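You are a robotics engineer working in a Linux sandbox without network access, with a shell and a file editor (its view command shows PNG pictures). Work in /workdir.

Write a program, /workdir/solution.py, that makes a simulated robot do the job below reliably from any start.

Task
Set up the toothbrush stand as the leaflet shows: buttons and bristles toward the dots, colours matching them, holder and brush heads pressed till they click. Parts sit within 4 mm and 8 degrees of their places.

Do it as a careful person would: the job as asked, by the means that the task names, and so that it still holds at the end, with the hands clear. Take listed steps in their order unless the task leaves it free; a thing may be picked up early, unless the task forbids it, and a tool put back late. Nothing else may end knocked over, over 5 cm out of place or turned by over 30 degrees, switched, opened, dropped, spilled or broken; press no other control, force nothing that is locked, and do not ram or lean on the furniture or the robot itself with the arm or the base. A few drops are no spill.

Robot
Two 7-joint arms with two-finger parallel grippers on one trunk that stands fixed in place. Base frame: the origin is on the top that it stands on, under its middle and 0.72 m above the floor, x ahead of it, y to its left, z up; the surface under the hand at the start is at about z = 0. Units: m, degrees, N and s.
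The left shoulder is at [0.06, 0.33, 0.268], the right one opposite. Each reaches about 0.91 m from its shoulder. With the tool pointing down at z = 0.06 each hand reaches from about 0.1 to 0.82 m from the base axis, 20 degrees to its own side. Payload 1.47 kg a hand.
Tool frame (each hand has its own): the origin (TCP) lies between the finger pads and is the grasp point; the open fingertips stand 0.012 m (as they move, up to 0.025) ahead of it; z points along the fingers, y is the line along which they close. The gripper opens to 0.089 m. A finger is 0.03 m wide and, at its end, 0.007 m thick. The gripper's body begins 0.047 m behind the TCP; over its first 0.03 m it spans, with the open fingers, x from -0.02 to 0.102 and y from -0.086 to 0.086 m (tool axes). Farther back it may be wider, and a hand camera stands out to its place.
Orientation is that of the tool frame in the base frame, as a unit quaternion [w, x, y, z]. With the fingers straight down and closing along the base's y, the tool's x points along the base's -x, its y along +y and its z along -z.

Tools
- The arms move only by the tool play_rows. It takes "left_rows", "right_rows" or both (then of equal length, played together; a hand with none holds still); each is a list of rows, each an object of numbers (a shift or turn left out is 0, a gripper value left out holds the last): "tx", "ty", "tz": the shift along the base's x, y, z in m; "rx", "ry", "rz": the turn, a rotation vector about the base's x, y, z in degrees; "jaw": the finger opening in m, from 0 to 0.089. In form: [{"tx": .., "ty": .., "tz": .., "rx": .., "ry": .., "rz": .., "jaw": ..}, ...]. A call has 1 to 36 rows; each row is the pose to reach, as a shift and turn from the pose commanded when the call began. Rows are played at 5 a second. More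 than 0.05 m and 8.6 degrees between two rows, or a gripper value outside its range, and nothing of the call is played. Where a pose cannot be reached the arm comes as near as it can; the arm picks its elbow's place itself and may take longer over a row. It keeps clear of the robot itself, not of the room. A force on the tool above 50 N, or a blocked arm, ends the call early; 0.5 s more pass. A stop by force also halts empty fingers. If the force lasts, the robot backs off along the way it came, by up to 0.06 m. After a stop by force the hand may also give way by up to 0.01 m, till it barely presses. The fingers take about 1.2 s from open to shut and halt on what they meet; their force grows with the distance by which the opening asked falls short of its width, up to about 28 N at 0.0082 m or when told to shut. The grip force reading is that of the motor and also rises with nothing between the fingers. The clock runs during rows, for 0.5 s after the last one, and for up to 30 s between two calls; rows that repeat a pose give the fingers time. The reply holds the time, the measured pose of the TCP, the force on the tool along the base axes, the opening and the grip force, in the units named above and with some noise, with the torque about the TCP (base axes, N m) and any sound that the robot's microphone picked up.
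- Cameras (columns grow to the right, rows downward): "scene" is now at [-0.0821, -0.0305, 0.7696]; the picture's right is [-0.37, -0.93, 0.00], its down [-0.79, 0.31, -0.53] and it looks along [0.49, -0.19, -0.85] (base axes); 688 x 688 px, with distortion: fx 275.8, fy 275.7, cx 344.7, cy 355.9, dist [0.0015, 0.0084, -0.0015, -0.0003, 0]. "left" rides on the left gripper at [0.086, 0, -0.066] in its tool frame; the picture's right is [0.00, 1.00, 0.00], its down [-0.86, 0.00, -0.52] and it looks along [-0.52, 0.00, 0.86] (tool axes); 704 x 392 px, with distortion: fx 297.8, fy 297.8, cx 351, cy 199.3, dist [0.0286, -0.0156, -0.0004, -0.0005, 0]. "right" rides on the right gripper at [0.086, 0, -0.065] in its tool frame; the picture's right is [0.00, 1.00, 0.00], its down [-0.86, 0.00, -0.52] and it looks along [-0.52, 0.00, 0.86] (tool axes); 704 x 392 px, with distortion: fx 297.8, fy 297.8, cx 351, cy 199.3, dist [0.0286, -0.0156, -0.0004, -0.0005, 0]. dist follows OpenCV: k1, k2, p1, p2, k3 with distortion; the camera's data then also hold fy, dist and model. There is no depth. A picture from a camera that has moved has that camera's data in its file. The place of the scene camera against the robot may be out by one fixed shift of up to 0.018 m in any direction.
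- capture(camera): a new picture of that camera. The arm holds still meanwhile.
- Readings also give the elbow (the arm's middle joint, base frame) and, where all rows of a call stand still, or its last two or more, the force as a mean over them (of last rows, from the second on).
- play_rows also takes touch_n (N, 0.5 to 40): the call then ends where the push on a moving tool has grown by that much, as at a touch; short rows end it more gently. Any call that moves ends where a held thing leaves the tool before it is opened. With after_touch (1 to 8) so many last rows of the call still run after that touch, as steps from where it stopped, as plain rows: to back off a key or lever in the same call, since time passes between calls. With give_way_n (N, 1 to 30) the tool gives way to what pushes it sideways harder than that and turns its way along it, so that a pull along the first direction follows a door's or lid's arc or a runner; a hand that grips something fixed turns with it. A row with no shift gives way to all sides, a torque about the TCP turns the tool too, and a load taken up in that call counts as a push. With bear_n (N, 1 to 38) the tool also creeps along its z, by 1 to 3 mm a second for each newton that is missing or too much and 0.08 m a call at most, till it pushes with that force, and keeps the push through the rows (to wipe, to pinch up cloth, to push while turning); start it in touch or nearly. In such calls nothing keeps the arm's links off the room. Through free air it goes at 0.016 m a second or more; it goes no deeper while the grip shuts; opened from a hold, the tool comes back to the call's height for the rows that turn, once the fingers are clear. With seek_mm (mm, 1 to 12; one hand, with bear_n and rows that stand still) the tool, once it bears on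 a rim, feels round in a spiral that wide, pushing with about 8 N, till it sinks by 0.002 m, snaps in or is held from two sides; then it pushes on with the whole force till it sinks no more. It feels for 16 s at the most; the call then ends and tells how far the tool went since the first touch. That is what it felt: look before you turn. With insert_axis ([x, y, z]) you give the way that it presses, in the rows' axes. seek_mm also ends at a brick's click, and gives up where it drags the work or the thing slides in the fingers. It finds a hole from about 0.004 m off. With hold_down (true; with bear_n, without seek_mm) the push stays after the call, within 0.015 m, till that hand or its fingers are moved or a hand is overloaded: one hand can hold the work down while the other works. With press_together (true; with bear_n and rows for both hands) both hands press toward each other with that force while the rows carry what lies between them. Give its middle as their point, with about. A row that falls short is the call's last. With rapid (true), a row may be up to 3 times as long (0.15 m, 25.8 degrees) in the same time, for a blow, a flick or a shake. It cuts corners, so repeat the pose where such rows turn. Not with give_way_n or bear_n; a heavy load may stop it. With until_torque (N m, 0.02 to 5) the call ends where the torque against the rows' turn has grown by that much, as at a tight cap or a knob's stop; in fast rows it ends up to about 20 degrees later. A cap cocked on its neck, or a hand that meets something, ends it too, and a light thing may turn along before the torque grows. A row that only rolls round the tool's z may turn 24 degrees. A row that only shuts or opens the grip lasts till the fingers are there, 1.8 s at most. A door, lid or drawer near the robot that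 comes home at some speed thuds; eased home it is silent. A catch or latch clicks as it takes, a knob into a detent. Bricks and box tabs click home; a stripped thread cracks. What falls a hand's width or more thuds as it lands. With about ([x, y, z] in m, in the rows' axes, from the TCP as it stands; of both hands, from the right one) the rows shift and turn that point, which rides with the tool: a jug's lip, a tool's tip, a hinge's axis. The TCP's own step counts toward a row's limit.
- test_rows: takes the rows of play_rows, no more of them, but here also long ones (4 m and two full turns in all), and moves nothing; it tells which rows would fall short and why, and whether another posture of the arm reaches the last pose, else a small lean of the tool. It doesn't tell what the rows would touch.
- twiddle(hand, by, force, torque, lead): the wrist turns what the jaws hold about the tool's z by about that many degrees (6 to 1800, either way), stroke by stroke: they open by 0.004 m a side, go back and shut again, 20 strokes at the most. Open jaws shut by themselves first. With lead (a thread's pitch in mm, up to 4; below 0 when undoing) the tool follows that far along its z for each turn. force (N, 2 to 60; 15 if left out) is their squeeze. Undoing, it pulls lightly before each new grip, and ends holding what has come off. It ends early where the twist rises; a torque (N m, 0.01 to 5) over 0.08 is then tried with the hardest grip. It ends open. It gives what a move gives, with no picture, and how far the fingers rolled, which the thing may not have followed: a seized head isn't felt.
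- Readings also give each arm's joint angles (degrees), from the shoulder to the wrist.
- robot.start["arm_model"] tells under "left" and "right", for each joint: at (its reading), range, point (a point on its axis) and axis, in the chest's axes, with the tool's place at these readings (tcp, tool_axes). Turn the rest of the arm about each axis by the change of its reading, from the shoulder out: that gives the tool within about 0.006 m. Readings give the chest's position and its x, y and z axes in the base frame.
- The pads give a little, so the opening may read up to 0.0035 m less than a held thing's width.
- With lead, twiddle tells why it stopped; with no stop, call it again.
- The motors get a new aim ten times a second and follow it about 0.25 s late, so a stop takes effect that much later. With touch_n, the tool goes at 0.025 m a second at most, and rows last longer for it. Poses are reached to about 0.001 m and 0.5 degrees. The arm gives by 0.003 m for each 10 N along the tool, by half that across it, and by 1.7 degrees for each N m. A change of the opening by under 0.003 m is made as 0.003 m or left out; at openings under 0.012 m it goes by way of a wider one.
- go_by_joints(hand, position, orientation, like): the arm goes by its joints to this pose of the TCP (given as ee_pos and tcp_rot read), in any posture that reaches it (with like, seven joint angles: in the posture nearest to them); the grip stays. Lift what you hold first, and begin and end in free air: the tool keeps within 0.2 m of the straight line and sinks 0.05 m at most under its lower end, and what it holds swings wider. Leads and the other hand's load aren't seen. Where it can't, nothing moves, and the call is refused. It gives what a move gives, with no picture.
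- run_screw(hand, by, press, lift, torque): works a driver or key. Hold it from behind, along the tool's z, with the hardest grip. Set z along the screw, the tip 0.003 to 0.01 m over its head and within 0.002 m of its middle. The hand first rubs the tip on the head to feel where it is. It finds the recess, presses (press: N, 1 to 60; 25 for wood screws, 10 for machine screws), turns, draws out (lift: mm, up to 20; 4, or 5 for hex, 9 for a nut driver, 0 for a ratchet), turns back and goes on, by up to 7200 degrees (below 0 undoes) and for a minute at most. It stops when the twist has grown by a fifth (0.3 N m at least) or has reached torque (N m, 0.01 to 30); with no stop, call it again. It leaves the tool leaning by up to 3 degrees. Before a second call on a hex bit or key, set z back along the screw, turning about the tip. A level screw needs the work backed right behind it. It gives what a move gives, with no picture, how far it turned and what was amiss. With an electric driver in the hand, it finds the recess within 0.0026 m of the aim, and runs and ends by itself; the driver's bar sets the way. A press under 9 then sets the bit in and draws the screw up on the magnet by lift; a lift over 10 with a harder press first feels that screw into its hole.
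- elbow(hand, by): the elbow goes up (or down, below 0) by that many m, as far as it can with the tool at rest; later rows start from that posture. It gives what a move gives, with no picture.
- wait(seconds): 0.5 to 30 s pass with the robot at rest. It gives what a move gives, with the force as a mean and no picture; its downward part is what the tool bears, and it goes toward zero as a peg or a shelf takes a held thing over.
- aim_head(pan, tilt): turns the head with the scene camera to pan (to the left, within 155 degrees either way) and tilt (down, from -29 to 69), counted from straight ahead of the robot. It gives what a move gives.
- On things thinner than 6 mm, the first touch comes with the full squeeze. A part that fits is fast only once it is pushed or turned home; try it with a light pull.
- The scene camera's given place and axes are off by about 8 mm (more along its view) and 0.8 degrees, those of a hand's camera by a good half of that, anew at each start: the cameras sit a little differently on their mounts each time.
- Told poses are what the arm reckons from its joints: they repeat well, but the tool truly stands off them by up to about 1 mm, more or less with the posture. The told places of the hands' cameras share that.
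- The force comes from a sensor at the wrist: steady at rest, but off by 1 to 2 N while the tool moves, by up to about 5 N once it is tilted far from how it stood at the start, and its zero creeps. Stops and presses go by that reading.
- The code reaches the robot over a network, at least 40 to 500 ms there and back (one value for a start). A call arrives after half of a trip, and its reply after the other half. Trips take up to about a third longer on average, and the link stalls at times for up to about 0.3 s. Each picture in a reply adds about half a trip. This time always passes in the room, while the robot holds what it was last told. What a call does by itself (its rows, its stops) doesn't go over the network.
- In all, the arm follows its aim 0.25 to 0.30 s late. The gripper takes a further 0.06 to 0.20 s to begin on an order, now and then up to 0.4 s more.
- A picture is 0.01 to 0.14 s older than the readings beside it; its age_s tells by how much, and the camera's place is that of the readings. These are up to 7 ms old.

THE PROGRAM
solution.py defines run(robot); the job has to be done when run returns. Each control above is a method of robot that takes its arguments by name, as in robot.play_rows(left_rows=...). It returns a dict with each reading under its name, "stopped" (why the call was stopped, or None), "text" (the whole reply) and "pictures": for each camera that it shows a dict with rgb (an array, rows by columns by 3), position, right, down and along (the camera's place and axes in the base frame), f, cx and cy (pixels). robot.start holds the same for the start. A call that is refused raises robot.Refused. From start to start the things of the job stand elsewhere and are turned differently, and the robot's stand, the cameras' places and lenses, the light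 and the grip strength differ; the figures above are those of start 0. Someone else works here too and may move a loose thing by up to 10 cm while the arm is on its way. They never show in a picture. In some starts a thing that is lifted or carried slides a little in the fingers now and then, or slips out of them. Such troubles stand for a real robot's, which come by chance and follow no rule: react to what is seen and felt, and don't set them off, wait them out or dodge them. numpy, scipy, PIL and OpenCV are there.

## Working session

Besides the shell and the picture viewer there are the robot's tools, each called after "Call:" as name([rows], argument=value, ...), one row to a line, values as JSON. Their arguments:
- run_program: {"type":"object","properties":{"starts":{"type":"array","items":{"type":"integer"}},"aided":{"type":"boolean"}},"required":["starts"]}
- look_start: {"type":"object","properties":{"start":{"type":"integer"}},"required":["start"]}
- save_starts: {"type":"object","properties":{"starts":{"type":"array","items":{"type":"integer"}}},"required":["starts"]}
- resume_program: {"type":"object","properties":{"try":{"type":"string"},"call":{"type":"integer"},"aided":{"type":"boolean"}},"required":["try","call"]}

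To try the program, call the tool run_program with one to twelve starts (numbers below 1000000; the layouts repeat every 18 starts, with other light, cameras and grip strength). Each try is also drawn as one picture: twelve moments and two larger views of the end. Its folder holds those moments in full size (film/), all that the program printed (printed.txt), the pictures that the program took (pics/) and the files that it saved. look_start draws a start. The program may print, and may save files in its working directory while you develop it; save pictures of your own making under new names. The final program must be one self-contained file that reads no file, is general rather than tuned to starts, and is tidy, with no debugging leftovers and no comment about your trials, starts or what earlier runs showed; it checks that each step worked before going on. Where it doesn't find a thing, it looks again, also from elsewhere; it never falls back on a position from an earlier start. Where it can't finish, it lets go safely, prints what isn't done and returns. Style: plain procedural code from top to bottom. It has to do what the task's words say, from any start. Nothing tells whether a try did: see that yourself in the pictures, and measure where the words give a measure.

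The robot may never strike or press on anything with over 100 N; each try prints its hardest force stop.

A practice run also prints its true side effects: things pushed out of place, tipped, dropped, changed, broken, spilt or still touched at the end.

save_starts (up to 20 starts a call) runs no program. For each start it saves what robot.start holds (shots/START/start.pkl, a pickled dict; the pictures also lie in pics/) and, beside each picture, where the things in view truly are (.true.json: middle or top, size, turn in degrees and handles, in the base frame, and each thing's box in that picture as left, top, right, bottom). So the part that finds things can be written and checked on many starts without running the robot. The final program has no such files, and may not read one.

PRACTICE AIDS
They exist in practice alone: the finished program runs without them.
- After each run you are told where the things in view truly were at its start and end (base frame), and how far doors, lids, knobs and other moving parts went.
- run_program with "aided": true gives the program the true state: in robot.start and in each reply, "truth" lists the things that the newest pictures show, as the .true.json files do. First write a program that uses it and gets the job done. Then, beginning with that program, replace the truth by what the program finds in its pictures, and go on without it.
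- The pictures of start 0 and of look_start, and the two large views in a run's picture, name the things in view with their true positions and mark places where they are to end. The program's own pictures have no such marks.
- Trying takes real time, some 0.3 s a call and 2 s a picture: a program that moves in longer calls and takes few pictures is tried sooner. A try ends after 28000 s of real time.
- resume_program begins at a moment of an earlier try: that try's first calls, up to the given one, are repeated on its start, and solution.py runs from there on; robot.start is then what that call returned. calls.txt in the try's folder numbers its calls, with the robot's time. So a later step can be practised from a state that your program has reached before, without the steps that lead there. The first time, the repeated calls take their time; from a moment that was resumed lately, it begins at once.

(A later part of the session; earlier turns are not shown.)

```bash
cd /workdir && cat src/c_vision.py
```

```text
# ---------------------------------------------------------------- pictures and colours

CAMERA_AXES = np.array([[0, 1, 0], [-0.8556, 0, -0.5176], [-0.5176, 0, 0.8556]]).T
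CAMERA = (mm(86.5, 0, -66.7), Rotation.from_matrix(CAMERA_AXES).as_matrix())
TABLE_SHADE = np.array([0.39, 0.48, 0.61])      # the table top's colour against white

# Each colour is a stretch in the plane (log red/green, log blue/yellow) of a white-balanced picture.
HUES = {
    "white": ((0.01, -0.03), (-0.03, 0.05)), "table": ((-0.14, 0.20), (-0.22, 0.31)),
    "blue": ((-0.25, 0.47), (-0.60, 0.85)), "teal": ((-0.58, 0.36), (-1.20, 0.62)),
    "green": ((-0.24, 0.08), (-0.42, 0.13)), "purple": ((0.10, 0.30), (0.30, 0.45)),
    "red": ((0.42, -0.12), (1.30, -0.55)), "orange": ((0.38, -0.52), (0.60, -1.15)),
    "yellow": ((0.07, -0.58), (0.12, -1.20)), "wood": ((0.08, -0.19), (0.14, -0.38)),
}


def hue_tables():
    """For each colour, how much of each place in the colour plane belongs to it."""
    grid = np.stack(np.meshgrid(*[np.linspace(-1.6, 1.6, 256)] * 2, indexing="ij"), -1)
    gaps = []
    for start, end in np.array(list(HUES.values())):
        along = np.clip((grid - start) @ (end - start) / np.sum((end - start) ** 2), 0, 1)
        gaps.append(np.linalg.norm(grid - start - along[..., None] * (end - start), axis=-1))
    weights = np.exp(-(np.array(gaps) - np.min(gaps, 0)) / 0.03)
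    return dict(zip(HUES, (weights / weights.sum(0)).astype(np.float32)))


HUE_TABLES = hue_tables()


def table_colour(rgb):
    pixels = rgb[::4, ::4].reshape(-1, 3).astype(float)
    red, green, blue = pixels.T
    bluish = (blue > 1.1 * red) & (blue > 0.98 * green) & (green > red) & (green > 50) & (green < 160)
    return np.median(pixels[bluish], 0) if bluish.mean() > 0.1 else None


def likeness(view, pixels, colours):
    """How far (0 to 1) each pixel has one of these colours."""
    level = np.log((pixels + np.float32(8)) / (state.white[view.hand] + 8))
    red, green, blue = level[..., 0], level[..., 1], level[..., 2]
    light = (red + green + blue) / 3
    if colours == "black":
        return np.clip((-1.05 - light) / 0.25, 0, 1)
    cell = [np.clip((v + 1.6) * 80, 0, 255).astype(np.intp) for v in (red - green, blue - (red + green) / 2)]
    total = 0
    for name in colours.split():
        darkest = -1.1 if name in ("white", "wood", "table") else -2.4
        total = total + HUE_TABLES[name][cell[0], cell[1]] * np.clip((light - darkest) / 0.2 + 1, 0, 1)
    return total


def camera_pose(view):
    return chain(view.tool, state.mount[view.hand])


def project(view, points):
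    """Pixel places of points; those behind the camera land far outside of the picture."""
    local = put(invert(camera_pose(view)), points)
    depth = np.maximum(local[..., 2], 1e-3)
    x, y = np.clip(local[..., 0] / depth, -1.7, 1.7), np.clip(local[..., 1] / depth, -1.2, 1.2)
    k1, k2, p1, p2 = view.dist[:4]
    r2 = x * x + y * y
    grow = 1 + r2 * (k1 + k2 * r2)
    u = view.cx + view.fx * (x * grow + 2 * p1 * x * y + p2 * (r2 + 2 * x * x))
    v = view.cy + view.fy * (y * grow + p1 * (r2 + 2 * y * y) + 2 * p2 * x * y)
    return np.stack([u, v], -1)


def sample(image, places):
    places = places.astype(np.float32)
    return cv2.remap(image, places[..., 0], places[..., 1], cv2.INTER_LINEAR)


def new_view(hand, picture, position, opening):
    """A picture with the tool's pose and a mask of the pixels that the fingers leave free."""
    axes = np.array([picture["right"], picture["down"], picture["along"]]).T
    view = Record(
        hand=hand, rgb=np.ascontiguousarray(picture["rgb"]), opening=opening,
        tool=(np.array(position), Rotation.from_matrix(axes @ CAMERA[1].T).as_matrix()),
        fx=picture["f"], fy=picture["fy"], cx=picture["cx"], cy=picture["cy"], dist=picture["dist"])
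    table = table_colour(view.rgb)
    if table is not None and len(state.tables[hand]) < 12:
        state.tables[hand].append(table)
        state.white[hand] = (np.median(state.tables[hand], 0) / TABLE_SHADE).astype(np.float32)
    mask_fingers(view)
    return view


def mask_fingers(view):
    view.free = np.zeros(view.rgb.shape[:2], np.uint8)
    view.free[3:-3, 3:-3] = 1
    for low, high in finger_boxes(view.opening):
        outline = cv2.convexHull(np.round(project(view, put(view.tool, box_corners(low, high)))).astype(np.int32))
        cv2.fillConvexPoly(view.free, outline, 0)
    view.free = cv2.erode(view.free, np.ones((5, 5), np.uint8))


# ---------------------------------------------------------------- fitting shapes to pictures

def behind(piece, eye, points):
    """Which of these points a piece hides from the eye."""
    start = piece.planes[:, :3] @ eye + piece.planes[:, 3] + 3e-4
    rate = (points - eye) @ piece.planes[:, :3].T + 1e-12
    crossing = -start / rate
    return np.where(rate < 0, crossing, 0).max(1) < np.where(rate > 0, crossing, 1).min(1, initial=1)


def in_the_way(view, thing):
    """The other things that may hide some of this one, each with the eye's place in its frame."""
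    eye = camera_pose(view)[0]

    def cone(other):
        rays = put(other.pose, corners(other)[::3]) - eye
        rays /= np.linalg.norm(rays, axis=1, keepdims=True)
        axis = rays.mean(0) / np.linalg.norm(rays.mean(0))
        return axis, np.arccos(min((rays @ axis).min(), 1))

    axis, spread = cone(thing)
    near = []
    for other in state.things:
        other_axis, other_spread = cone(other)
        if other is not thing and np.arccos(min(axis @ other_axis, 1)) < spread + other_spread:
            near.append(other)
    return near


def outlines(view, thing, others):
    """For each piece of a thing: the points of its outline that the camera sees, with their outward directions."""
    eye = camera_pose(view)[0]
    for piece in thing.shape:
        sight = put(invert(thing.pose), eye) - piece.points[0]
        if not piece.colours or piece.facing is not None and sight @ piece.facing < 0.2 * np.linalg.norm(sight):
            continue
        points = put(thing.pose, piece.points)
        places = project(view, points).astype(np.float32)
        order = cv2.convexHull(places, returnPoints=False)[:, 0]
        sides = np.roll(places[order], -1, 0) - places[order]
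        lengths = np.linalg.norm(sides, axis=1) + 1e-6
        ends = np.cumsum(lengths)
        count = int(np.clip(ends[-1] / 2.5, 8, 110))
        at = (np.arange(count) + 0.5) * ends[-1] / count
        side = np.searchsorted(ends, at)
        back = ((ends[side] - at) / lengths[side])[:, None]
        rim = back * points[order[side]] + (1 - back) * points[order[(side + 1) % len(order)]]
        spots = project(view, rim)
        shown = sample(view.free, spots[None])[0] > 0
        for other in [thing] + others:
            frame = invert(other.pose)
            for cover in solids(other.shape):
                if shown.any() and not (cover is piece and other is thing):
                    shown[shown] = ~behind(cover, put(frame, eye), put(frame, rim[shown]))
        if shown.any():
            yield piece, rim[shown], spots[shown], (sides[:, ::-1] * [1, -1] / lengths[:, None])[side[shown]]


def find_edges(view, piece, spots, normals, reach):
    """How far (pixels) along each normal the piece's edge lies in the picture, and how clear that edge is."""
    steps = np.arange(-reach - 3, reach + 3.01, 0.5)
    line = spots[:, None] + steps[:, None] * normals[:, None]
    beside = 0.8 * normals[:, None, ::-1] * [1, -1]
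    profile = sum(sample(view.rgb, line + k * beside).astype(np.float32) for k in (-1, 0, 1)) / 3
    change = (profile[:, 7:-5] - profile[:, 5:-7]) * (200 / state.white[view.hand])
    if piece.colours == "hollow":
        slope = np.maximum(change.sum(-1), 0) / 3 ** 0.5
        trust = 1 - likeness(view, profile[:, 8:-4], "black")
    elif piece.colours == "any":
        slope, trust = np.linalg.norm(change, axis=-1), 0.6
    else:
        slope = np.linalg.norm(change, axis=-1)
        like = likeness(view, profile, piece.colours)
        inside, outside = (like[:, :-12] + like[:, 2:-10]) / 2, (like[:, 10:-2] + like[:, 12:]) / 2
        trust = inside * (1 - 0.85 * outside)
    steps = steps[6:-6]
    peak = np.zeros_like(slope, bool)
    peak[:, 1:-1] = (slope[:, 1:-1] >= slope[:, :-2]) & (slope[:, 1:-1] > slope[:, 2:])
    clear = np.sqrt(np.minimum(slope / 12, 4)) * trust * peak * (slope > 3) * (sample(view.free, line[:, 6:-6]) > 0)
    best = np.clip(np.argmax(clear * np.exp(-0.5 * (steps / reach) ** 2), 1), 1, len(steps) - 2)
    rows = np.arange(len(spots))
    before, top, after = (slope[rows, best + k] for k in (-1, 0, 1))
    fine = np.clip((before - after) / (2 * (before - 2 * top + after) - 1e-6), -0.5, 0.5)
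    return steps[best] + 0.5 * fine, np.clip(clear[rows, best] / 0.5 - 0.2, 0, 1)


def measure(view, thing, others, reach):
    """Outline points, how their pixels move outward per metre, the misses (pixels) and their weights."""
    found = [(rim, spots, normals, *find_edges(view, piece, spots, normals, reach))
             for piece, rim, spots, normals in outlines(view, thing, others)]
    if not found:
        return np.zeros((0, 3)), np.zeros((0, 3)), np.zeros(0), np.zeros(0)
    rim, spots, normals, miss, weight = map(np.concatenate, zip(*found))
    moved = project(view, rim[:, None] + 1e-4 * LEVEL) - spots[:, None]
    return rim, np.einsum("nij,nj->ni", moved, normals) / 1e-4, miss, weight


def lever(pose, points, rates):
    """How the outline's pixels move with a shift and a turn of the pose in its own axes."""
    return np.hstack([rates @ pose[1], np.cross(points - pose[0], rates) @ pose[1]])


def robust_step(rates, miss, weight, slack, pull, scale):
    """Least squares that discounts stray edges; each unknown is drawn toward pull, to within its slack."""
    step = np.zeros(len(slack))
    for loose in (4, 2, 1, 1, 1):
        share = weight / (1 + ((miss - rates @ step) / (scale * loose)) ** 2) ** 2
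        step = np.linalg.solve(rates.T * share @ rates + np.diag(slack ** -2.0), rates.T * share @ miss + pull / slack ** 2)
    return step


def fit(views, thing, slack, reaches=(6, 3, 2), axes=None):
    """Moves a thing till its outline meets the pictures; gives the share of the outline that does.

    slack: by how much it may give, as a shift (mm) and a turn (degrees) along the axes (its own, if none).
    """
    slack = np.r_[mm(*slack[:3]), np.radians(slack[3:])] + 1e-7
    views = [(view, in_the_way(view, thing)) for view in views]
    gone, support = np.zeros(6), 0.0
    for reach in reaches:
        found = [measure(view, thing, others, reach) for view, others in views]
        if sum(len(rim) for rim, *_ in found) < 8:
            return 0.0
        points, rates, miss, weight = map(np.concatenate, zip(*found))
        frame = thing.pose if axes is None else (thing.pose[0], axes)
        rates = lever(frame, points, rates)
        step = robust_step(rates, miss, weight, slack, -gone, reach / 2.5)
        thing.pose = chain(nudged(frame, step), chain(invert(frame), thing.pose))
        gone = gone + step
        support = float(np.mean(weight * (np.abs(miss - rates @ step) < 1)))
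    return support


def share_in_view(view, thing):
    return sample(view.free, project(view, put(thing.pose, corners(thing)))[None]).mean()


def best_views(views, thing, count):
    """The views that show most of the thing from nearest by."""
    worth = [share_in_view(view, thing) ** 2 / distance(view.tool[0], thing.pose[0]) for view in views]
    return [views[k] for k in np.argsort(worth)[::-1][:count] if worth[k] > 0.1]


def calibrate(views, things, reaches):
    """Finds how the cameras truly sit on the hands, together with the poses of these things."""
    slack = np.r_[np.tile([0.005] * 3 + [0.01] * 3, 2), np.tile([0.01, 0.01, 0.001, 0.001, 0.001, 0.1], len(things))]
    for reach in reaches:
        rows = []
        for view in views:
            for k, thing in enumerate(things):
                points, rates, miss, weight = measure(view, thing, in_the_way(view, thing), reach)
                block = np.zeros((len(miss), 2 + len(things), 6))
                block[:, HANDS.index(view.hand)] = -lever(camera_pose(view), points, rates)
                block[:, 2 + k] = lever(thing.pose, points, rates)
                rows.append((block.reshape(len(miss), len(slack)), miss, weight))
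        steps = robust_step(*map(np.concatenate, zip(*rows)), slack, 0 * slack, reach / 2.5).reshape(-1, 6)
        for hand, step in zip(HANDS, steps):
            state.mount[hand] = nudged(state.mount[hand], step)
        for thing, step in zip(things, steps[2:]):
            thing.pose = nudged(thing.pose, step)
    for view in views:
        mask_fingers(view)


# ---------------------------------------------------------------- searching the table

TRIAL_TURNS = {"base": [0, 180], "holder": [0, 180], "handle": range(0, 360, 60), "head": range(0, 360, 90),
               "tube": [0, 60, 120], "cover": [0, 60, 120]}


def colour_map(views, colours, points):
    """How well the views agree that there is something of these colours at each point."""
    if colours == "no table":
        return np.clip(1 - 6 * colour_map(views, "table", points), 0, 1)
    total, weights = 0, 1.5
    for view in views:
        places = project(view, points)
        weight = sample(view.free, places) / np.sum((points - view.tool[0]) ** 2, -1).clip(0.04)
        total = total + weight * likeness(view, sample(view.rgb, places), colours)
        weights = weights + weight
    return (total / weights).astype(np.float32)


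def level_grid(centre, radius, cell, z):
    steps = np.arange(-int(radius / cell), int(radius / cell) + 1) * cell
    x, y = np.meshgrid(centre[0] + steps, centre[1] + steps, indexing="ij")
    return np.dstack([x, y, np.full_like(x, z)]).astype(np.float32)


def likely_poses(views, thing, rest, centre, radius, count):
    """Where, and turned how, a thing that rests like this matches the colours in the views best."""
    size = np.linalg.norm(put(rest, corners(thing))[:, :2], axis=1).max()
    cell = np.clip(size / 20, 0.0025, 0.008)
    yaws = np.arange(0, 360, 10 if size > 0.04 else 45)
    scores = layers = 0
    for piece in solids(thing.shape):
        low, high = np.sort(put(rest, piece.points)[:, 2])[[0, -1]]
        for z in np.linspace(low, high, 2 * int((high - low) / 0.04) + 3)[1::2] if piece.colours not in ("", "any") else []:
            stencil = put(invert(rest), level_grid((0, 0), size + 5 * cell, cell, z))
            inside = outside_by(piece, stencil) < cell / 2
            gap = np.min([outside_by(other, stencil) for other in solids(thing.shape)], 0)
            around = (gap > 1.5 * cell) & (gap < 4.5 * cell)
            kernel = (inside / inside.sum() - around / around.sum()).astype(np.float32)
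            seen = colour_map(views, piece.colours, level_grid(centre, radius, cell, z))
            layers += 1
            turns = [cv2.getRotationMatrix2D([len(kernel) // 2] * 2, float(yaw), 1) for yaw in yaws]
            scores = scores + np.array([cv2.filter2D(seen, -1, cv2.warpAffine(kernel, t, kernel.shape)) for t in turns])
    best, grid = scores.max(0), level_grid(centre, radius, cell, 0).astype(float)
    for _ in range(count):
        i, j = np.unravel_index(best.argmax(), best.shape)
        yield chain((grid[i, j], turn("z", yaws[scores[:, i, j].argmax()])), rest), best[i, j] / layers
        best[np.linalg.norm(grid - grid[i, j], axis=-1) < max(0.015, size / 2)] = -9


def overlaps(thing):
    middles = put(thing.pose, np.array([piece.points.mean(0) for piece in solids(thing.shape)]))
    return any(outside_by(piece, put(invert(other.pose), middles)).min() < 0.001
               for other in state.things if other is not thing for piece in solids(other.shape))


def search(views, name, rest, centre, radius, count):
    """Things of this name that the views show resting like this near a place, the surest first."""
    found = []
    for pose, match in likely_poses(views, new_thing(name, rest), rest, centre, radius, count):
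        trials = []
        for yaw in TRIAL_TURNS.get(name.split()[-1], [0]):
            thing = new_thing(name, (pose[0], turn("z", yaw) @ pose[1]))
            near = best_views(views, thing, 5)
            if near and not overlaps(thing):
                fit(near[:3], thing, (10, 10, 0, 0, 0, 30), (8, 5, 3), LEVEL)
                thing.support = fit(near, thing, (5, 5, 0, 0, 0, 20), (3, 2), LEVEL)
                trials.append(thing)
        if trials:
            found.append(max(trials, key=lambda thing: thing.support))
            found[-1].match = match
    return sorted(found, key=lambda thing: -thing.support * thing.match)
```

```bash
cd /workdir && cat src/d_motion.py src/e_find.py
```

```text
# ---------------------------------------------------------------- moving the arms

SIDE = {"left": 1, "right": -1}
SHOULDER = {hand: np.array([0.06, 0.33 * SIDE[hand], 0.268]) for hand in HANDS}
WIDE = 0.089
WRIST = 0.25            # from the TCP back to the wrist
REACH = 0.705           # from the shoulder to the wrist


def tool(yaw, tilt=0):
    """Fingers down and leaning by tilt toward yaw; the camera is on the other side."""
    return turn("z", yaw) @ turn("y", -tilt) @ np.diag([-1.0, 1.0, -1.0])


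def reading(hand):
    w, x, y, z = state.reply[hand + "_tcp_rot"]
    return np.array(state.reply[hand + "_ee_pos"]), Rotation.from_quat([x, y, z, w]).as_matrix()


def opening(hand):
    return state.reply[hand + "_opening"]


def to_polar(hand, pose):
    """Radius and bearing from the shoulder, height, twist of the wrist against the bearing, and tilt."""
    offset = pose[0] - SHOULDER[hand]
    yaw = heading(pose[1][:, 1]) - 90
    ahead, _, up = turn("z", -yaw) @ pose[1][:, 2]
    return np.array([np.hypot(*offset[:2]), heading(offset), pose[0][2], (yaw - heading(offset)) % 360,
                     heading((-up, ahead))])


def from_polar(hand, radius, bearing, z, twist, tilt):
    return np.r_[SHOULDER[hand][:2] + radius * turn("z", bearing)[:2, 0], z], tool(bearing + twist, tilt)


def wrist_offset(hand, pose):
    return pose[0] - WRIST * pose[1][:, 2] - SHOULDER[hand]


def drawn_in(hand, pose):
    """The pose, brought nearer to the shoulder if the arm is too short for it."""
    wrist = wrist_offset(hand, pose)
    share = np.sqrt(REACH ** 2 - wrist[2] ** 2) / np.hypot(*wrist[:2])
    return shifted(pose, np.r_[wrist[:2], 0] * min(share - 1, 0))


def line(start, goal, step=0.045):
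    shift, spin = goal[0] - start[0], Rotation.from_matrix(goal[1] @ start[1].T).as_rotvec()
    count = int(max(np.linalg.norm(shift) / step, np.degrees(np.linalg.norm(spin)) / 8.3)) + 1
    return [(start[0] + shift * k / count, Rotation.from_rotvec(spin * k / count).as_matrix() @ start[1])
            for k in range(1, count + 1)]


def rows_for(hand, poses):
    position, axes = state.aim[hand]
    return [dict(zip(("tx", "ty", "tz", "rx", "ry", "rz"),
                     np.r_[p - position, Rotation.from_matrix(r @ axes.T).as_rotvec(degrees=True)].tolist()))
            for p, r in poses]


def reachable(hand, poses):
    """Asks the robot whether the arm can go through these poses."""
    kept = [poses[k] for k in np.unique(np.linspace(0, len(poses) - 1, 36).round().astype(int))]
    try:
        return "fall short" not in state.robot.test_rows(**{hand + "_rows": rows_for(hand, kept)})["text"]
    except state.robot.Refused:
        return False


def play(hand, poses, jaw=None, **options):
    """Plays one row for each pose; gives whether the hand arrived."""
    for first in range(0, len(poses), 36):
        batch = poses[first:first + 36]
        rows = [row if jaw is None else dict(row, jaw=float(jaw)) for row in rows_for(hand, batch)]
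        state.reply = state.robot.play_rows(**{hand + "_rows": rows}, **options)
        position, axes = reading(hand)
        kept_axes = angle_between(axes, batch[-1][1]) < 1.5
        if state.reply["stopped"] or "bear_n" in options or not kept_axes or distance(position, batch[-1][0]) > 0.004:
            state.aim[hand] = position, batch[-1][1] if kept_axes else axes
            return False
        state.aim[hand] = batch[-1]
    return True


def move(hand, goal, step=0.045, **options):
    """Goes straight to a pose, by step a row, and comes to rest there."""
    return play(hand, line(state.aim[hand], goal, step) + [goal] * 2, **options)


def rise(hand, height, step=0.01):
    return move(hand, drawn_in(hand, shifted(state.aim[hand], UP * height)), step)


def set_jaw(hand, width):
    play(hand, [state.aim[hand]] * 2, jaw=np.clip(width, 0, WIDE))


def look(hand):
    picture = state.robot.capture(camera=hand)["pictures"][hand]
    return new_view(hand, picture, reading(hand)[0], opening(hand))


# ---------------------------------------------------------------- keeping clear

def surface(shape):
    """Points all over the outside of a shape."""
    found = []
    for piece in solids(shape):
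        size = np.ptp(piece.points, axis=0).max()
        step = np.clip(size / 35, 0.003, 0.012)
        shares = np.linspace(0, 1, int(size / step) + 2)
        weights = np.array([(a, b, 1 - a - b) for a in shares for b in shares if a + b < 1.001])
        points = (weights @ piece.points[ConvexHull(piece.points).simplices]).reshape(-1, 3)
        found.append(points[np.unique((points / step).round() @ [1, 1e3, 1e6], return_index=True)[1]])
    return np.vstack(found)


SURFACES = {name: surface(shape) for name, shape in SHAPES.items()}
BODY_BOXES = [(mm(-24, -56, -80), mm(24, 56, -47)), (mm(-42, -56, -170), mm(42, 56, -80)),
              (mm(66, -24, -100), mm(115, 24, -44)), (mm(30, -18, -145), mm(100, 18, -80)),
              (mm(-60, -60, -320), mm(60, 60, -170))]


def obstacles(leave_out=None):
    return np.vstack([put(thing.pose, SURFACES[thing.name]) for thing in state.things if thing is not leave_out])


def clearance(points, pose, boxes):
    """The least distance (up to 5 cm) between the points and boxes that ride with a pose."""
    boxes = np.array(boxes)
    local = put(invert(pose), points)
    local = local[np.all((local > boxes.min((0, 1)) - 0.05) & (local < boxes.max((0, 1)) + 0.05), 1), None]
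    gaps = np.maximum(np.maximum(boxes[:, 0] - local, local - boxes[:, 1]), 0)
    return float(np.sqrt(np.sum(gaps ** 2, -1).min(initial=0.05 ** 2)))


def lowest(pose, boxes):
    return min(put(pose, box_corners(*box))[:, 2].min() for box in boxes)


def load_box(part, grip):
    points = put(grip, corners(part))
    return points.min(0), points.max(0)


def sweep(hand, keys):
    """Poses through polar keys, a row apart."""
    poses = []
    for a, b in zip(keys, keys[1:]):
        radius, bearing, z, twist, tilt = b - a
        length = np.linalg.norm([radius, np.radians(bearing) * max(a[0], b[0]), z])
        count = int(max(length / 0.04, np.hypot(bearing + twist, tilt) / 8)) + 1
        poses += [drawn_in(hand, from_polar(hand, *(a + (b - a) * k / count))) for k in range(1, count + 1)]
    return poses


def route(hand, start, goal, boxes, points, twist=180):
    """A free way up, round the shoulder and down again, as low as may be; twist tells how the wrist is wound."""
    a, b = to_polar(hand, start), to_polar(hand, goal)
    a[3] += 360 * round((twist - a[3]) / 360)
    floor = max(pose[0][2] + max(0.16 - lowest(pose, boxes), 0) for pose in (start, goal))
    for z in np.arange(floor, max(floor, 0.45) + 0.01, 0.03):
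        above = [np.r_[key[:2], z, key[3:]] for key in (a, b)]
        ends = sweep(hand, [a, above[0]]), sweep(hand, [above[1], b])
        if min(clearance(points, pose, boxes) for pose in ends[0] + ends[1]) < 0.001:
            return None
        for via in ([], [0.3], [0.2]):
            middle = sweep(hand, [above[0]] + [np.r_[r, key[1:]] for r in via for key in above] + [above[1]])
            if all(clearance(points, pose, boxes) > 0.022 for pose in middle):
                return [start] + ends[0] + ends[0][-1:] + middle + middle[-1:] + ends[1] + [goal]
    return None


def route_from_here(hand, goal, jaw):
    boxes = finger_boxes(opening(hand)) + finger_boxes(jaw) + BODY_BOXES
    if state.held:
        boxes.append(load_box(state.held, state.grip))
    twist = 180 + SIDE[hand] * state.reply[hand + "_joint angles"][6]
    return route(hand, state.aim[hand], goal, boxes, obstacles(state.held), twist)


def travel(hand, goal, jaw=None):
    """Takes the hand, and what it holds, to a pose by a free way."""
    way = route_from_here(hand, goal, opening(hand) if jaw is None else jaw)
    if way is None or not reachable(hand, way):
        raise Trouble("there is no free way for the %s hand" % hand)
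    poses = [pose for a, b in zip(way, way[1:]) for pose in line(a, b, 0.049)]
    if not play(hand, poses + [goal] * 3, jaw):
        raise Trouble("the %s hand was stopped on its way" % hand)


def station(hand, radius, outward, z, twist, tilt):
    """A polar pose that is mirrored for the two hands."""
    return from_polar(hand, radius, SIDE[hand] * outward, z, SIDE[hand] * twist, tilt)


def park(hand):
    """Folds an arm up over its own side of the table."""
    goal = station(hand, 0.25, 50 if hand == state.main else -10, 0.42, 180, 0)
    if distance(state.aim[hand][0], goal[0]) > 0.01:
        travel(hand, goal)


def use(hand):
    """Clears the field for one hand."""
    park(HANDS[1 - HANDS.index(hand)])


# ---------------------------------------------------------------- finding the things

STANDING = (np.zeros(3), LEVEL)
FOUND = 0.45            # the share of its outline that a thing has to show
MAIN_STATIONS = [(0.40, 25, 0.34, -25, -15), (0.50, 0, 0.34, -25, -15), (0.40, -35, 0.34, -25, -15),
                 (0.38, -65, 0.34, -60, -15), (0.38, -60, 0.34, -150, -15), (0.45, -25, 0.34, -180, -15),
                 (0.55, 5, 0.34, -180, -10), (0.45, 30, 0.34, -200, -10)]
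OTHER_STATIONS = [(0.42, -65, 0.36, -100, -10), (0.45, -70, 0.36, -30, -10), (0.36, -60, 0.36, -25, 0)]


def view_pose(point, yaw, tilt, gap):
    """The tool's pose from which its camera has a point in clear view below the fingers."""
    axes = tool(yaw, tilt)
    return point - axes @ (gap * turn("y", -10) @ CAMERA[1][:, 2] + CAMERA[0]), axes


def views_from(hand, poses):
    """Pictures from those of the poses that the hand can get to."""
    use(hand)
    views = []
    for pose in poses:
        try:
            travel(hand, pose, WIDE)
            views.append(look(hand))
        except Trouble:
            continue
    return views


def views_round(hand, point, twists, gap=0.3):
    bearing = heading(point - SHOULDER[hand])
    return views_from(hand, [drawn_in(hand, view_pose(point, bearing + twist, -15, gap)) for twist in twists])


def table_views(hand):
    return views_from(hand, [station(hand, *key) for key in (MAIN_STATIONS if hand == state.main else OTHER_STATIONS)])


def table_middle():
    return np.array([0.3, 0.2 * SIDE[state.main]])


def named(name):
    return [thing for thing in state.things if thing.name == name]


def find_base(views):
    """The base, as it shows to cameras whose true seats are not known yet."""
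    trials = []
    for pose, _ in likely_poses(views, new_thing("base", STANDING), STANDING, table_middle(), 0.75, 3):
        for yaw in (0, 180):
            base = new_thing("base", (pose[0], turn("z", yaw) @ pose[1]))
            for view in best_views(views, base, 2):
                trials.append((fit([view], base, (20, 20, 10, 1, 1, 10), (16, 10, 6, 3, 2)), base.pose))
    support, pose = max(trials, key=lambda trial: trial[0], default=(0, None))
    return new_thing("base", (pose[0] * [1, 1, 0], turn("z", heading(pose[1][:, 0])))) if support > 0.7 else None


def find_leaflet(views):
    """The leaflet stands on a patch of its size where no view shows the table, with table beside it."""
    patch = Record(shape=[solid("no table", (0, 210, 96, 0), (2, 210, 96, 0))])
    flanks = np.array([[mm(-240, -50, 0), mm(240, -50, 0)]])
    trials = []
    for pose, _ in likely_poses(views, patch, STANDING, table_middle(), 0.75, 5):
        for yaw in (0, 180):
            leaflet = new_thing("leaflet", (pose[0], turn("z", yaw) @ pose[1]))
            support = fit(best_views(views, leaflet, 8), leaflet, (20, 20, 0, 0, 0, 10), (16, 10, 6, 3))
            if support > 0.35 and colour_map(views, "table", put(leaflet.pose, flanks)).max() > 0.15:
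                trials.append((support, leaflet))
    return max(trials, key=lambda trial: trial[0], default=(0, None))[1]


def add_found(views, name, wanted, rest=STANDING, centre=None, radius=0.75):
    """Adds things of this name that the views show to the known ones, till there are as many as wanted."""
    if len(named(name)) < wanted:
        for thing in search(views, name, rest, table_middle() if centre is None else centre, radius, wanted + 4):
            if len(named(name)) < wanted and thing.support > FOUND and not overlaps(thing):
                state.things.append(thing)


def find_things(views):
    for name in ("bottle", "rack", "holder", "tumbler", "tube", "timer"):
        add_found(views, name, 1)
    add_found(views, "handle", 4)
    for rack in named("rack"):
        add_found(views, "head", 4, (mm(0, 0, 8), LEVEL), rack.pose[0], 0.12)
    for colour in DOTS:
        add_found(views, colour + " cover", 1)
        add_found(views, colour + " ring", 1)


def survey():
    """Looks over the table with both hands and finds everything on it."""
    views = table_views(state.main)
    base = find_base(views)
    if base is None:
        raise Trouble("the base is not to be seen")
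    state.things.append(base)
    views += views_round(state.main, base.pose[0], (200, 290, 110, 30))
    calibrate(views, [base], (14, 10, 6, 3, 2))
    state.things.append(find_leaflet(views))
    other = HANDS[1 - HANDS.index(state.main)]
    views += table_views(other)
    calibrate(views, [base], (14, 10, 6, 3, 2))
    find_things(views)
    calibrate(views, [thing for thing in state.things if thing.kind in ("base", "rack", "holder", "handle")], (3, 2))
    state.survey = views
```

```bash
cd /workdir && cat src/f_job.py dev/wrap.py dev/off.py
```

```text
# ---------------------------------------------------------------- choosing a grasp

ANY_YAW = range(0, 360, 15)

# For each kind of part: the hand's yaws round it with the part's width there, the height of the
# fingertips on it, and the turns that leave it looking the same. Lengths in mm.
GRASPS = {
    "holder": ({0: 46, 180: 46}, 24, [0]),
    "tube": ({0: 11, 180: 11}, 86, [0, 180]),
    "timer": ({yaw: 22.6 for yaw in ANY_YAW}, 52, ANY_YAW),
    "tumbler": ({yaw: 58 for yaw in ANY_YAW}, 54, ANY_YAW),
    "handle": ({0: 23.7, 90: 28.9, 180: 23.7, 270: 28.9}, 82, [0]),
    "ring": ({yaw: 18.2 for yaw in ANY_YAW}, 1.2, ANY_YAW),
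    "head": ({90: 10.8, 270: 10.8}, 22, [0]),
    "cover": ({0: 20.4, 90: 16.4, 180: 20.4, 270: 16.4}, 8, [0, 180]),
}
TILTS = (0, 12, -12, 24, -24, 36, -36)
PLAY = 0.014            # by how much the fingers open wider than a part
HOVER = 0.014           # how far above its seat a part is looked at


def grasp_pose(part, yaw, tilt):
    """The tool's pose in the frame of a part that it holds."""
    widths, height, _ = GRASPS[part.kind]
    pad = np.array([np.clip(0.0008 * tilt, -0.011, 0.011), 0, fingertip(widths[yaw] / 1000) - 0.004])
    pose = mm(0, 0, height + 4) - tool(yaw, tilt) @ pad, tool(yaw, tilt)
    sunk = 0.001 - lowest(chain(part.pose, pose), finger_boxes(widths[yaw] / 1000))
    return shifted(pose, UP @ part.pose[1] * max(sunk, 0))


def standoff(part, pose):
    """How far above a grasp the fingers are clear of the part."""
    return max(put(part.pose, corners(part))[:, 2].max() + 0.012 - lowest(pose, finger_boxes(0.03)), 0.03)


def strain(hand, pose):
    """How awkward a pose is for the arm; infinite where it is out of the question."""
    wrist, twist = wrist_offset(hand, pose), to_polar(hand, pose)[3]
    if np.linalg.norm(wrist) > REACH or np.hypot(*wrist[:2]) < 0.12 or not 22 < twist < 338:
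        return np.inf
    return (abs(twist - 180) / 160) ** 4 + max(0.24 - np.hypot(*wrist[:2]), 0) * 25 + max(np.linalg.norm(wrist) - 0.67, 0) * 25


def crowding(points, pose, width):
    """How tight it is for the hand to come down to a pose; infinite where there is no room."""
    boxes = finger_boxes(width + PLAY) + BODY_BOXES
    points = points[np.linalg.norm(points[:, :2] - pose[0][:2], axis=1) < 0.3]
    room = min(clearance(points, shifted(pose, UP * lift), boxes) for lift in (0, 0.025))
    if room < 0.0025 or lowest(pose, boxes[2:]) < 0.006:
        return np.inf
    return 3 * max(1 - room / 0.012, 0) ** 2


def options(hand, part, goals):
    """The ways in which a hand could take a part and set it at one of the goals, the best first."""
    points, widths = obstacles(part), GRASPS[part.kind][0]
    found, costs = [], {}

    def cost_at(pose, width):
        key = tuple(np.r_[pose[0], pose[1].ravel()].round(4))
        if key not in costs:
            costs[key] = strain(hand, pose)
            costs[key] += strain(hand, shifted(pose, UP * 0.04)) / 10
            costs[key] += crowding(points, pose, width) if costs[key] < np.inf else 0
        return costs[key]

    for tilt in TILTS:
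        for yaw, width in widths.items():
            grasp = grasp_pose(part, yaw, tilt)
            pick = chain(part.pose, grasp)
            first = cost_at(pick, width / 1000) + abs(tilt) / 10
            for goal in goals if first < np.inf else []:
                place = chain(goal, grasp)
                spin = abs(to_polar(hand, place)[3] - to_polar(hand, pick)[3])
                cost = first + cost_at(place, width / 1000) + spin / 360
                if cost < np.inf:
                    found.append(Record(cost=cost, hand=hand, yaw=yaw, tilt=tilt, width=width / 1000,
                                        goal=goal, pick=pick, place=place))
    return sorted(found, key=lambda plan: plan.cost)


def first_that_works(part, plans, lift):
    """The first of the plans that the robot says it can follow; lift is the height of the approach to the goal."""
    points, failed = obstacles(part), []
    for plan in plans:
        if len(failed) >= 12:
            break
        if any(angle_between(plan.pick[1], other.pick[1]) + angle_between(plan.place[1], other.place[1]) < 20
               and other.tilt == plan.tilt for other in failed):
            continue
        use(plan.hand)
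        above = shifted(plan.pick, UP * standoff(part, plan.pick))
        boxes = finger_boxes(plan.width) + BODY_BOXES + [load_box(part, chain(invert(plan.pick), part.pose))]
        there = route_from_here(plan.hand, above, plan.width + PLAY)
        onward = there and route(plan.hand, above, shifted(plan.place, UP * lift), boxes, points)
        if onward and reachable(plan.hand, there[::3] + [above, plan.pick] + onward[::2] + [plan.place]):
            return plan
        failed.append(plan)
    return None


def goals_for(part, pose):
    return [chain(pose, (np.zeros(3), turn("z", yaw))) for yaw in GRASPS[part.kind][2]]


# ---------------------------------------------------------------- taking and setting down

def refit(view, thing, slack, reaches=(6, 3, 2)):
    """Brings a thing's pose up to date from a picture; gives whether it is where it was thought to be."""
    before = thing.pose
    if fit([view], thing, slack, reaches, LEVEL) > FOUND:
        return True
    thing.pose = before
    return False


def see_grip(view, slack):
    """Measures how the held part sits between the fingers."""
    part = state.held
    part.pose = chain(view.tool, state.grip)
    support = fit([view], part, slack, (8, 4, 2, 2), view.tool[1])
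    state.grip = chain(invert(view.tool), part.pose)
    return support


def take(part, plan):
    hand = plan.hand
    travel(hand, shifted(plan.pick, UP * standoff(part, plan.pick)), plan.width + PLAY)
    if not refit(look(hand), part, (4, 4, 0.3, 0, 0, 8), (10, 6, 3, 2)):
        raise Trouble("the %s is not where it was" % part.name)
    pick = chain(part.pose, grasp_pose(part, plan.yaw, plan.tilt))
    move(hand, shifted(pick, UP * standoff(part, pick)))
    if not move(hand, pick, 0.005, touch_n=5) and distance(reading(hand)[0], pick[0]) > 0.002:
        raise Trouble("the fingers met something above the %s" % part.name)
    set_jaw(hand, plan.width - 0.009)
    if abs(opening(hand) + 0.001 - plan.width) > 0.004:
        raise Trouble("the fingers missed the %s" % part.name)
    grip = chain(invert(reading(hand)), part.pose)
    state.held, state.grip = part, (grip[0] * [1, 0, 1], grip[1])
    rise(hand, 0.03, 0.006)
    see_grip(look(hand), (1, 0.5, 0.5, 1, 2, 2))


def release(hand, width):
    part = state.held
    part.pose = chain(reading(hand), state.grip)
    set_jaw(hand, width + PLAY)
    state.held = None
    rise(hand, standoff(part, reading(hand)))


def see_stand(view):
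    """Measures the base anew; the parts that are on it go along."""
    base = named("base")[0]
    before = invert(base.pose)
    seen = refit(view, base, (2, 2, 0.7, 0.15, 0.15, 1))
    for thing in state.things:
        if thing.done:
            thing.pose = chain(base.pose, chain(before, thing.pose))
    return seen


def line_up(hand, goal, within):
    """Goes to a pose, and makes up for the arm's own error by its reading."""
    aim = goal
    for attempt in range(4):
        move(hand, shifted(aim, UP * 0.0015 * (attempt % 2)), 0.004)
        miss = (goal[0] - reading(hand)[0]) * [1, 1, 0]
        if np.linalg.norm(miss) < within:
            return
        aim = shifted(aim, miss * 0.5)


def seat_pose(seat):
    return chain(seat.host.pose, (seat.mouth - UP * seat.depth, LEVEL))


def insert(part, seat, plan):
    hand = plan.hand
    turned = chain(invert(seat_pose(seat)), plan.goal)

    def home():
        return chain(chain(seat_pose(seat), turned), invert(state.grip))

    if len(GRASPS[part.kind][2]) > 2:
        turned = turned[0], turn("z", heading((seat.host.pose[1].T @ plan.place[1] @ state.grip[1])[:, 0]))
    travel(hand, shifted(home(), UP * (seat.depth + HOVER)))
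    view = look(hand)
    part.pose = chain(view.tool, state.grip)
    see_stand(view)
    if seat.host.kind != "base":
        refit(view, seat.host, (0.5, 0.5, 0.1, 0.2, 0.2, 1), (3, 2, 2))
    see_grip(view, (1, 0.3, 0.5, 0.5, 1, 1))
    line_up(hand, shifted(home(), UP * (seat.depth + 0.002)), 0.0004)
    move(hand, shifted(state.aim[hand], -UP * (seat.depth + 0.006)), 0.0015, touch_n=6)
    if reading(hand)[0][2] - home()[0][2] > seat.depth - 0.003:
        play(hand, [state.aim[hand]] * 10, bear_n=10, seek_mm=3, insert_axis=[0, 0, -1])
    if seat.press:
        play(hand, [state.aim[hand]] * 15, bear_n=seat.press, insert_axis=[0, 0, -1])
        rise(hand, 0.003)
    release(hand, plan.width)
    refit(look(hand), part, (1, 1, 2, 1, 1, 3))
    part.done = True


def set_part(parts, host, mouth, depth, press=0):
    """Sets one of these parts into a seat whose mouth lies at a place (mm) on the host."""
    seat = Record(host=host, mouth=mm(*mouth), depth=depth / 1000, press=press)
    for hand in sorted(HANDS, key=lambda hand: hand != state.main):
        choices = [(part, options(hand, part, goals_for(part, seat_pose(seat)))) for part in parts if not part.done]
        for part, plans in sorted([choice for choice in choices if choice[1]], key=lambda choice: choice[1][0].cost):
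            plan = first_that_works(part, plans, seat.depth + HOVER)
            if plan:
                take(part, plan)
                insert(part, seat, plan)
                return part
    raise Trouble("no hand can set the %s" % parts[0].name)


def begin(robot):
    state.robot, state.reply = robot, robot.start
    state.aim = {hand: reading(hand) for hand in HANDS}
    state.mount = {hand: CAMERA for hand in HANDS}
    state.tables = {hand: [] for hand in HANDS}
    state.white = {hand: np.full(3, 200, np.float32) for hand in HANDS}
    state.main = "left" if robot.start["head pan, tilt"][0] > 0 else "right"
    state.held = state.grip = None
    state.things = [new_thing("post", STANDING)]
    state.things += [new_thing("pedestal", (SHOULDER[hand] * [1, 1, 0], LEVEL)) for hand in HANDS]


def run(robot):
    begin(robot)
    survey()
    base = named("base")[0]
    holder = set_part(named("holder"), base, (50, 31, 26), 20, 30)
    set_part(named("timer"), holder, (28, 0, 36), 32)
    set_part(named("tube"), holder, (-22, 0, 36), 32)
    set_part(named("tumbler"), base, (-78, 31, 26), 15)
    handles = {colour: set_part(named("handle"), base, (x, -28, 26), 22) for colour, x in DOTS.items()}
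    for colour in DOTS:
        set_part(named(colour + " ring"), handles[colour], (0, 0, 140), 25)
    heads = {colour: set_part(named("head"), handles[colour], (0, 0, 140), 17, 25) for colour in DOTS}
    for colour in DOTS:
        set_part(named(colour + " cover"), heads[colour], (0, -3.5, 68), 24)
    park(state.main)

# ======== development logging (never part of the final file) ========
import pickle as _pk, time as _tm, traceback as _tb, copy as _cp, os as _os
np.set_printoptions(precision=1,suppress=True,linewidth=200)
_LOG=open('log.txt','w'); _D=Record(calls=0,n=0,quiet=0,t=0)
def log(*a): print(f"[{_D.calls} {_D.t:.0f}s]",*a,file=_LOG,flush=True)
def _ps(p):
    z=p[1][:,2]; return f"{p[0]*1000} y{heading(p[1][:,0]):.1f} t{np.degrees(np.arccos(min(1,abs(z[2])))):.1f}"
def _delta(a,b,axes): return f"d{(b[0]-a[0])@axes*1000} r{Rotation.from_matrix(b[1]@a[1].T).as_rotvec(degrees=True)@axes}"
class _Robot:
    def __init__(s,r): s._r=r; s.start=r.start; s.Refused=r.Refused
    def __getattr__(s,name):
        def call(**k):
            _D.calls+=1
            try: r=getattr(s._r,name)(**k)
            except s.Refused as e: log('REFUSED',name,e); raise
            _D.t=r.get('time_s',_D.t)
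            if name=='test_rows':
                if 'fall short' in r['text']: log('  test',r['text'][r['text'].find('('):][:150])
            elif name=='capture': _D.truth=r.get('truth')
            else:
                h='left' if 'left_rows' in k or k.get('hand')=='left' else 'right'; rows=k.get(h+'_rows',[{}])
                extra={q:v for q,v in r.items() if not q.startswith(('left_','right_','chest','head pan','left joints','right joints')) and q not in('stopped','text','time_s','pictures','truth')}
                log(f"  {h[0]} n{len(rows)}",{q:v for q,v in k.items() if 'rows' not in q and q!='insert_axis'} or '',np.array(r[h+'_ee_pos'])*1000,'F',r[h+'_ft_force'],f"jaw {r[h+'_opening']*1000:.1f}/{r[h+'_finger_force']}",(r['stopped'] or '').replace('the commanded pose now lies on the row\'s line, as far along as the tool got','').replace('the force on the tool changed by as much as was asked','touch'),extra or '')
            return r
        return call
def _snap():
    return dict(things=[dict(t.__dict__,shape=None) for t in state.things],mount=dict(state.mount),white=dict(state.white),main=state.main,grip=state.grip,held=None if state.held is None else state.things.index(state.held))
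_look=look
def look(hand):
    v=_look(hand); v.id=_D.calls
    with open('views.pkl','ab') as f: _pk.dump((dict(v.__dict__,rgb=None,free=None),_snap(),_D.truth),f)
    log('  look',hand); return v
_fit=fit
def fit(views,thing,slack,reaches=(6,3,2),axes=None):
    a=thing.pose; s=_fit(views,thing,slack,reaches,axes)
    if views and not _D.quiet: log(f"    fit {thing.name} s{s:.2f}",_delta(a,thing.pose,views[0].tool[1]),'at',_ps(thing.pose))
    return s
def _wrap(name,before=None,after=None,quiet=0):
    if name not in globals(): return
    f=globals()[name]
    def g(*a,**k):
        if before: before(*a,**k)
        _D.quiet+=quiet; t=_tm.process_time()
        try: r=f(*a,**k)
        except Trouble as e:
            if not getattr(e,'said',0): e.said=1; log('TROUBLE in',name,':',e)
            raise
        finally: _D.quiet-=quiet
        _D.cpu=_tm.process_time()-t
        if after: after(r,*a,**k)
        return r
    globals()[name]=g
_wrap("find_base",quiet=1); _wrap("find_leaflet",quiet=1)
_wrap('search',after=lambda r,v,name,*a:log('  search',name,f"cpu{_D.cpu:.1f}",*[f"{t.match:.2f}/{t.support:.2f}{(t.pose[0][:2]*1000).round()}" for t in r[:6] if t.support>.25]),quiet=1)
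_wrap('survey',after=lambda r:[log('  have',t.name,_ps(t.pose)) for t in state.things[3:]]+[log('mount',*[state.mount[h][0]*1000 for h in HANDS])])
_wrap('first_that_works',after=lambda r,part,plans,*a:log('PLAN',part.name,len(plans),r and f"{r.hand} yaw{r.yaw} tilt{r.tilt} cost{r.cost:.1f} pick{to_polar(r.hand,r.pick)*[100,1,100,1,1]} place{to_polar(r.hand,r.place)*[100,1,100,1,1]}"))
_wrap('travel'); _wrap('take',before=lambda p,*a:log('TAKE',p.name)); _wrap('insert',before=lambda p,*a:log('INSERT',p.name))
_wrap('line_up',before=lambda h,g,*a:log('  goal',g[0]*1000),after=lambda r,h,g,*a:log('  lined',_delta(g,reading(h),g[1])))
_wrap('release',before=lambda h,*a:log('  release: part at',_ps(chain(invert(named('base')[0].pose),chain(reading(h),state.grip))),'in base frame'))
_wrap('set_part',after=lambda r,*a,**k:log('SET',r.name,_ps(chain(invert(named('base')[0].pose),r.pose))))
_run=run
def run(robot):
    try: _run(_Robot(robot))
    except Exception: log(_tb.format_exc()); print(_tb.format_exc()[-300:])
    log('END')
"""offline helpers: load src modules in one namespace, build views from recorded runs"""
import sys,glob,pickle,os
os.environ['OMP_NUM_THREADS']='1'
sys.path.insert(0,'/workdir/dev')
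from data import shots,alltruth,RUNS
import numpy as np
for f in sorted(glob.glob('/workdir/src/*.py')): exec(compile(open(f).read(),f,'exec'))
if 'state' not in globals(): state=Record()

def reset():
    state.things=[]
    state.mount={h:CAMERA for h in('left','right')}; state.tables={h:[] for h in('left','right')}; state.white={h:np.full(3,200,np.float32) for h in('left','right')}
def oldviews(run):
    reset(); S=shots(run); V=[]
    for s in S:
        if s['cam']=='scene': continue
        v=new_view(s['cam'],s['pic'],s['r'][s['cam']+'_ee_pos'],s['r'][s['cam']+'_opening']); v.tag=s['tag']; V.append(v)
    return V,alltruth(S)
def draw(view,items,scale=3,crop=True,pad=25,reach=2):
    im=cv2.resize(view.rgb[:,:,::-1],None,fx=scale,fy=scale,interpolation=cv2.INTER_CUBIC); allp=[]
    for thing in items:
        for piece,rim,spots,normals in outlines(view,thing,in_the_way(view,thing)):
            m,wt=find_edges(view,piece,spots,normals,reach); allp.append(spots)
            for s,n,d,k in zip(spots,normals,m,wt):
                cv2.circle(im,tuple(np.round((s+.5)*scale-.5).astype(int)),1,(0,255,0) if k>.5 and abs(d)<1 else (0,0,255),-1)
    if crop and allp:
        a=np.vstack(allp); lo=np.maximum(a.min(0)-pad,0)*scale; hi=(a.max(0)+pad)*scale
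        im=im[int(lo[1]):int(hi[1]),int(lo[0]):int(hi[0])]
    return np.ascontiguousarray(im[::-1,::-1])
def pack(ims,out,width=1600):
    rows=[];cur=[];w=0
    for i in ims:
        i=i[:,:width]
        if w+i.shape[1]>width and cur: rows.append(cur);cur=[];w=0
        cur.append(i);w+=i.shape[1]+2
    rows.append(cur); H=sum(max(i.shape[0] for i in r)+2 for r in rows); M=np.zeros((H,width,3),np.uint8); y=0
    for r in rows:
        x=0
        for i in r: M[y:y+i.shape[0],x:x+i.shape[1]]=i; x+=i.shape[1]+2
        y+=max(i.shape[0] for i in r)+2
    cv2.imwrite(out,M)
def tpose(t): return np.r_[t['centre'][:2],0.],turn('z',t['yaw'])
np.set_printoptions(precision=4,suppress=True,linewidth=200)
def fitparams(make,p0,obs,free=None,reaches=(5,3,2,2,1.5),sig=3.0):
    """make(params)-> list of (shape,pose) per obs group"""
    keys=[k for k in p0 if free is None or k in free]; p=dict(p0)
    for reach in reaches:
        J=[];M=[];Wt=[]
        base=make(p); pert=[make({**p,k:p[k]+0.1}) for k in keys]
        for g,views in enumerate(obs):
            shape,pose=base[g]; th=Record(shape=shape,pose=pose)
            for v in views:
                for piece,rim,spots,normals in outlines(v,th,in_the_way(v,th)):
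                    m,wt=find_edges(v,piece,spots,normals,reach); i=[q is piece for q in shape].index(True)
                    sup=lambda sh,po:(project(v,put(po,sh[i].points))@normals.T).max(0)
                    s0=sup(shape,pose)
                    J.append(np.array([(sup(*q[g])-s0)/0.1 for q in pert]).T);M.append(m);Wt.append(wt)
        J,M,Wt=np.vstack(J),np.concatenate(M),np.concatenate(Wt)
        st=robust_step(J,M,Wt,np.full(len(keys),sig),np.array([p0[k]-p[k] for k in keys]),reach/2.5)
        for k,s in zip(keys,st): p[k]+=s
    print({k:round(float(p[k]),2) for k in keys},'support',round(float(np.mean(Wt*(abs(M-J@st)<1))),2),'med',round(float(np.median(abs(M-J@st)[Wt>.5])),2))
    return p
def P(p,k=''): return np.array([p[k+'x']/1000,p[k+'y']/1000,p.get(k+'z',0)/1000]),turn('z',p.get(k+'yaw',0))
def TH(shape,pose): return Record(shape=shape,pose=pose)
def ray(v,px):
    d=np.array([(px[0]-v.cx)/v.fx,(px[1]-v.cy)/v.fy,1]); c=camera_pose(v); return c[0],c[1]@d/np.linalg.norm(d)
def triang(rays):
    A=sum(np.eye(3)-np.outer(d,d) for o,d in rays); b=sum((np.eye(3)-np.outer(d,d))@o for o,d in rays); return np.linalg.solve(A,b)
def hulls(v,things,scale=1):
    im=cv2.resize(v.rgb[:,:,::-1],None,fx=scale,fy=scale)
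    for t in things:
        for pc in solids(t.shape):
            P3=put(t.pose,pc.points); loc=put(invert(camera_pose(v)),P3)
            if (loc[:,2]>.02).all(): cv2.polylines(im,[cv2.convexHull((project(v,P3)*scale).astype(np.int32))],True,(0,255,0),1)
            else:
                for q in project(v,P3[loc[:,2]>.02])*scale: cv2.circle(im,(int(q[0]),int(q[1])),1,(0,0,255),-1)
    return np.ascontiguousarray(im[::-1,::-1])
```

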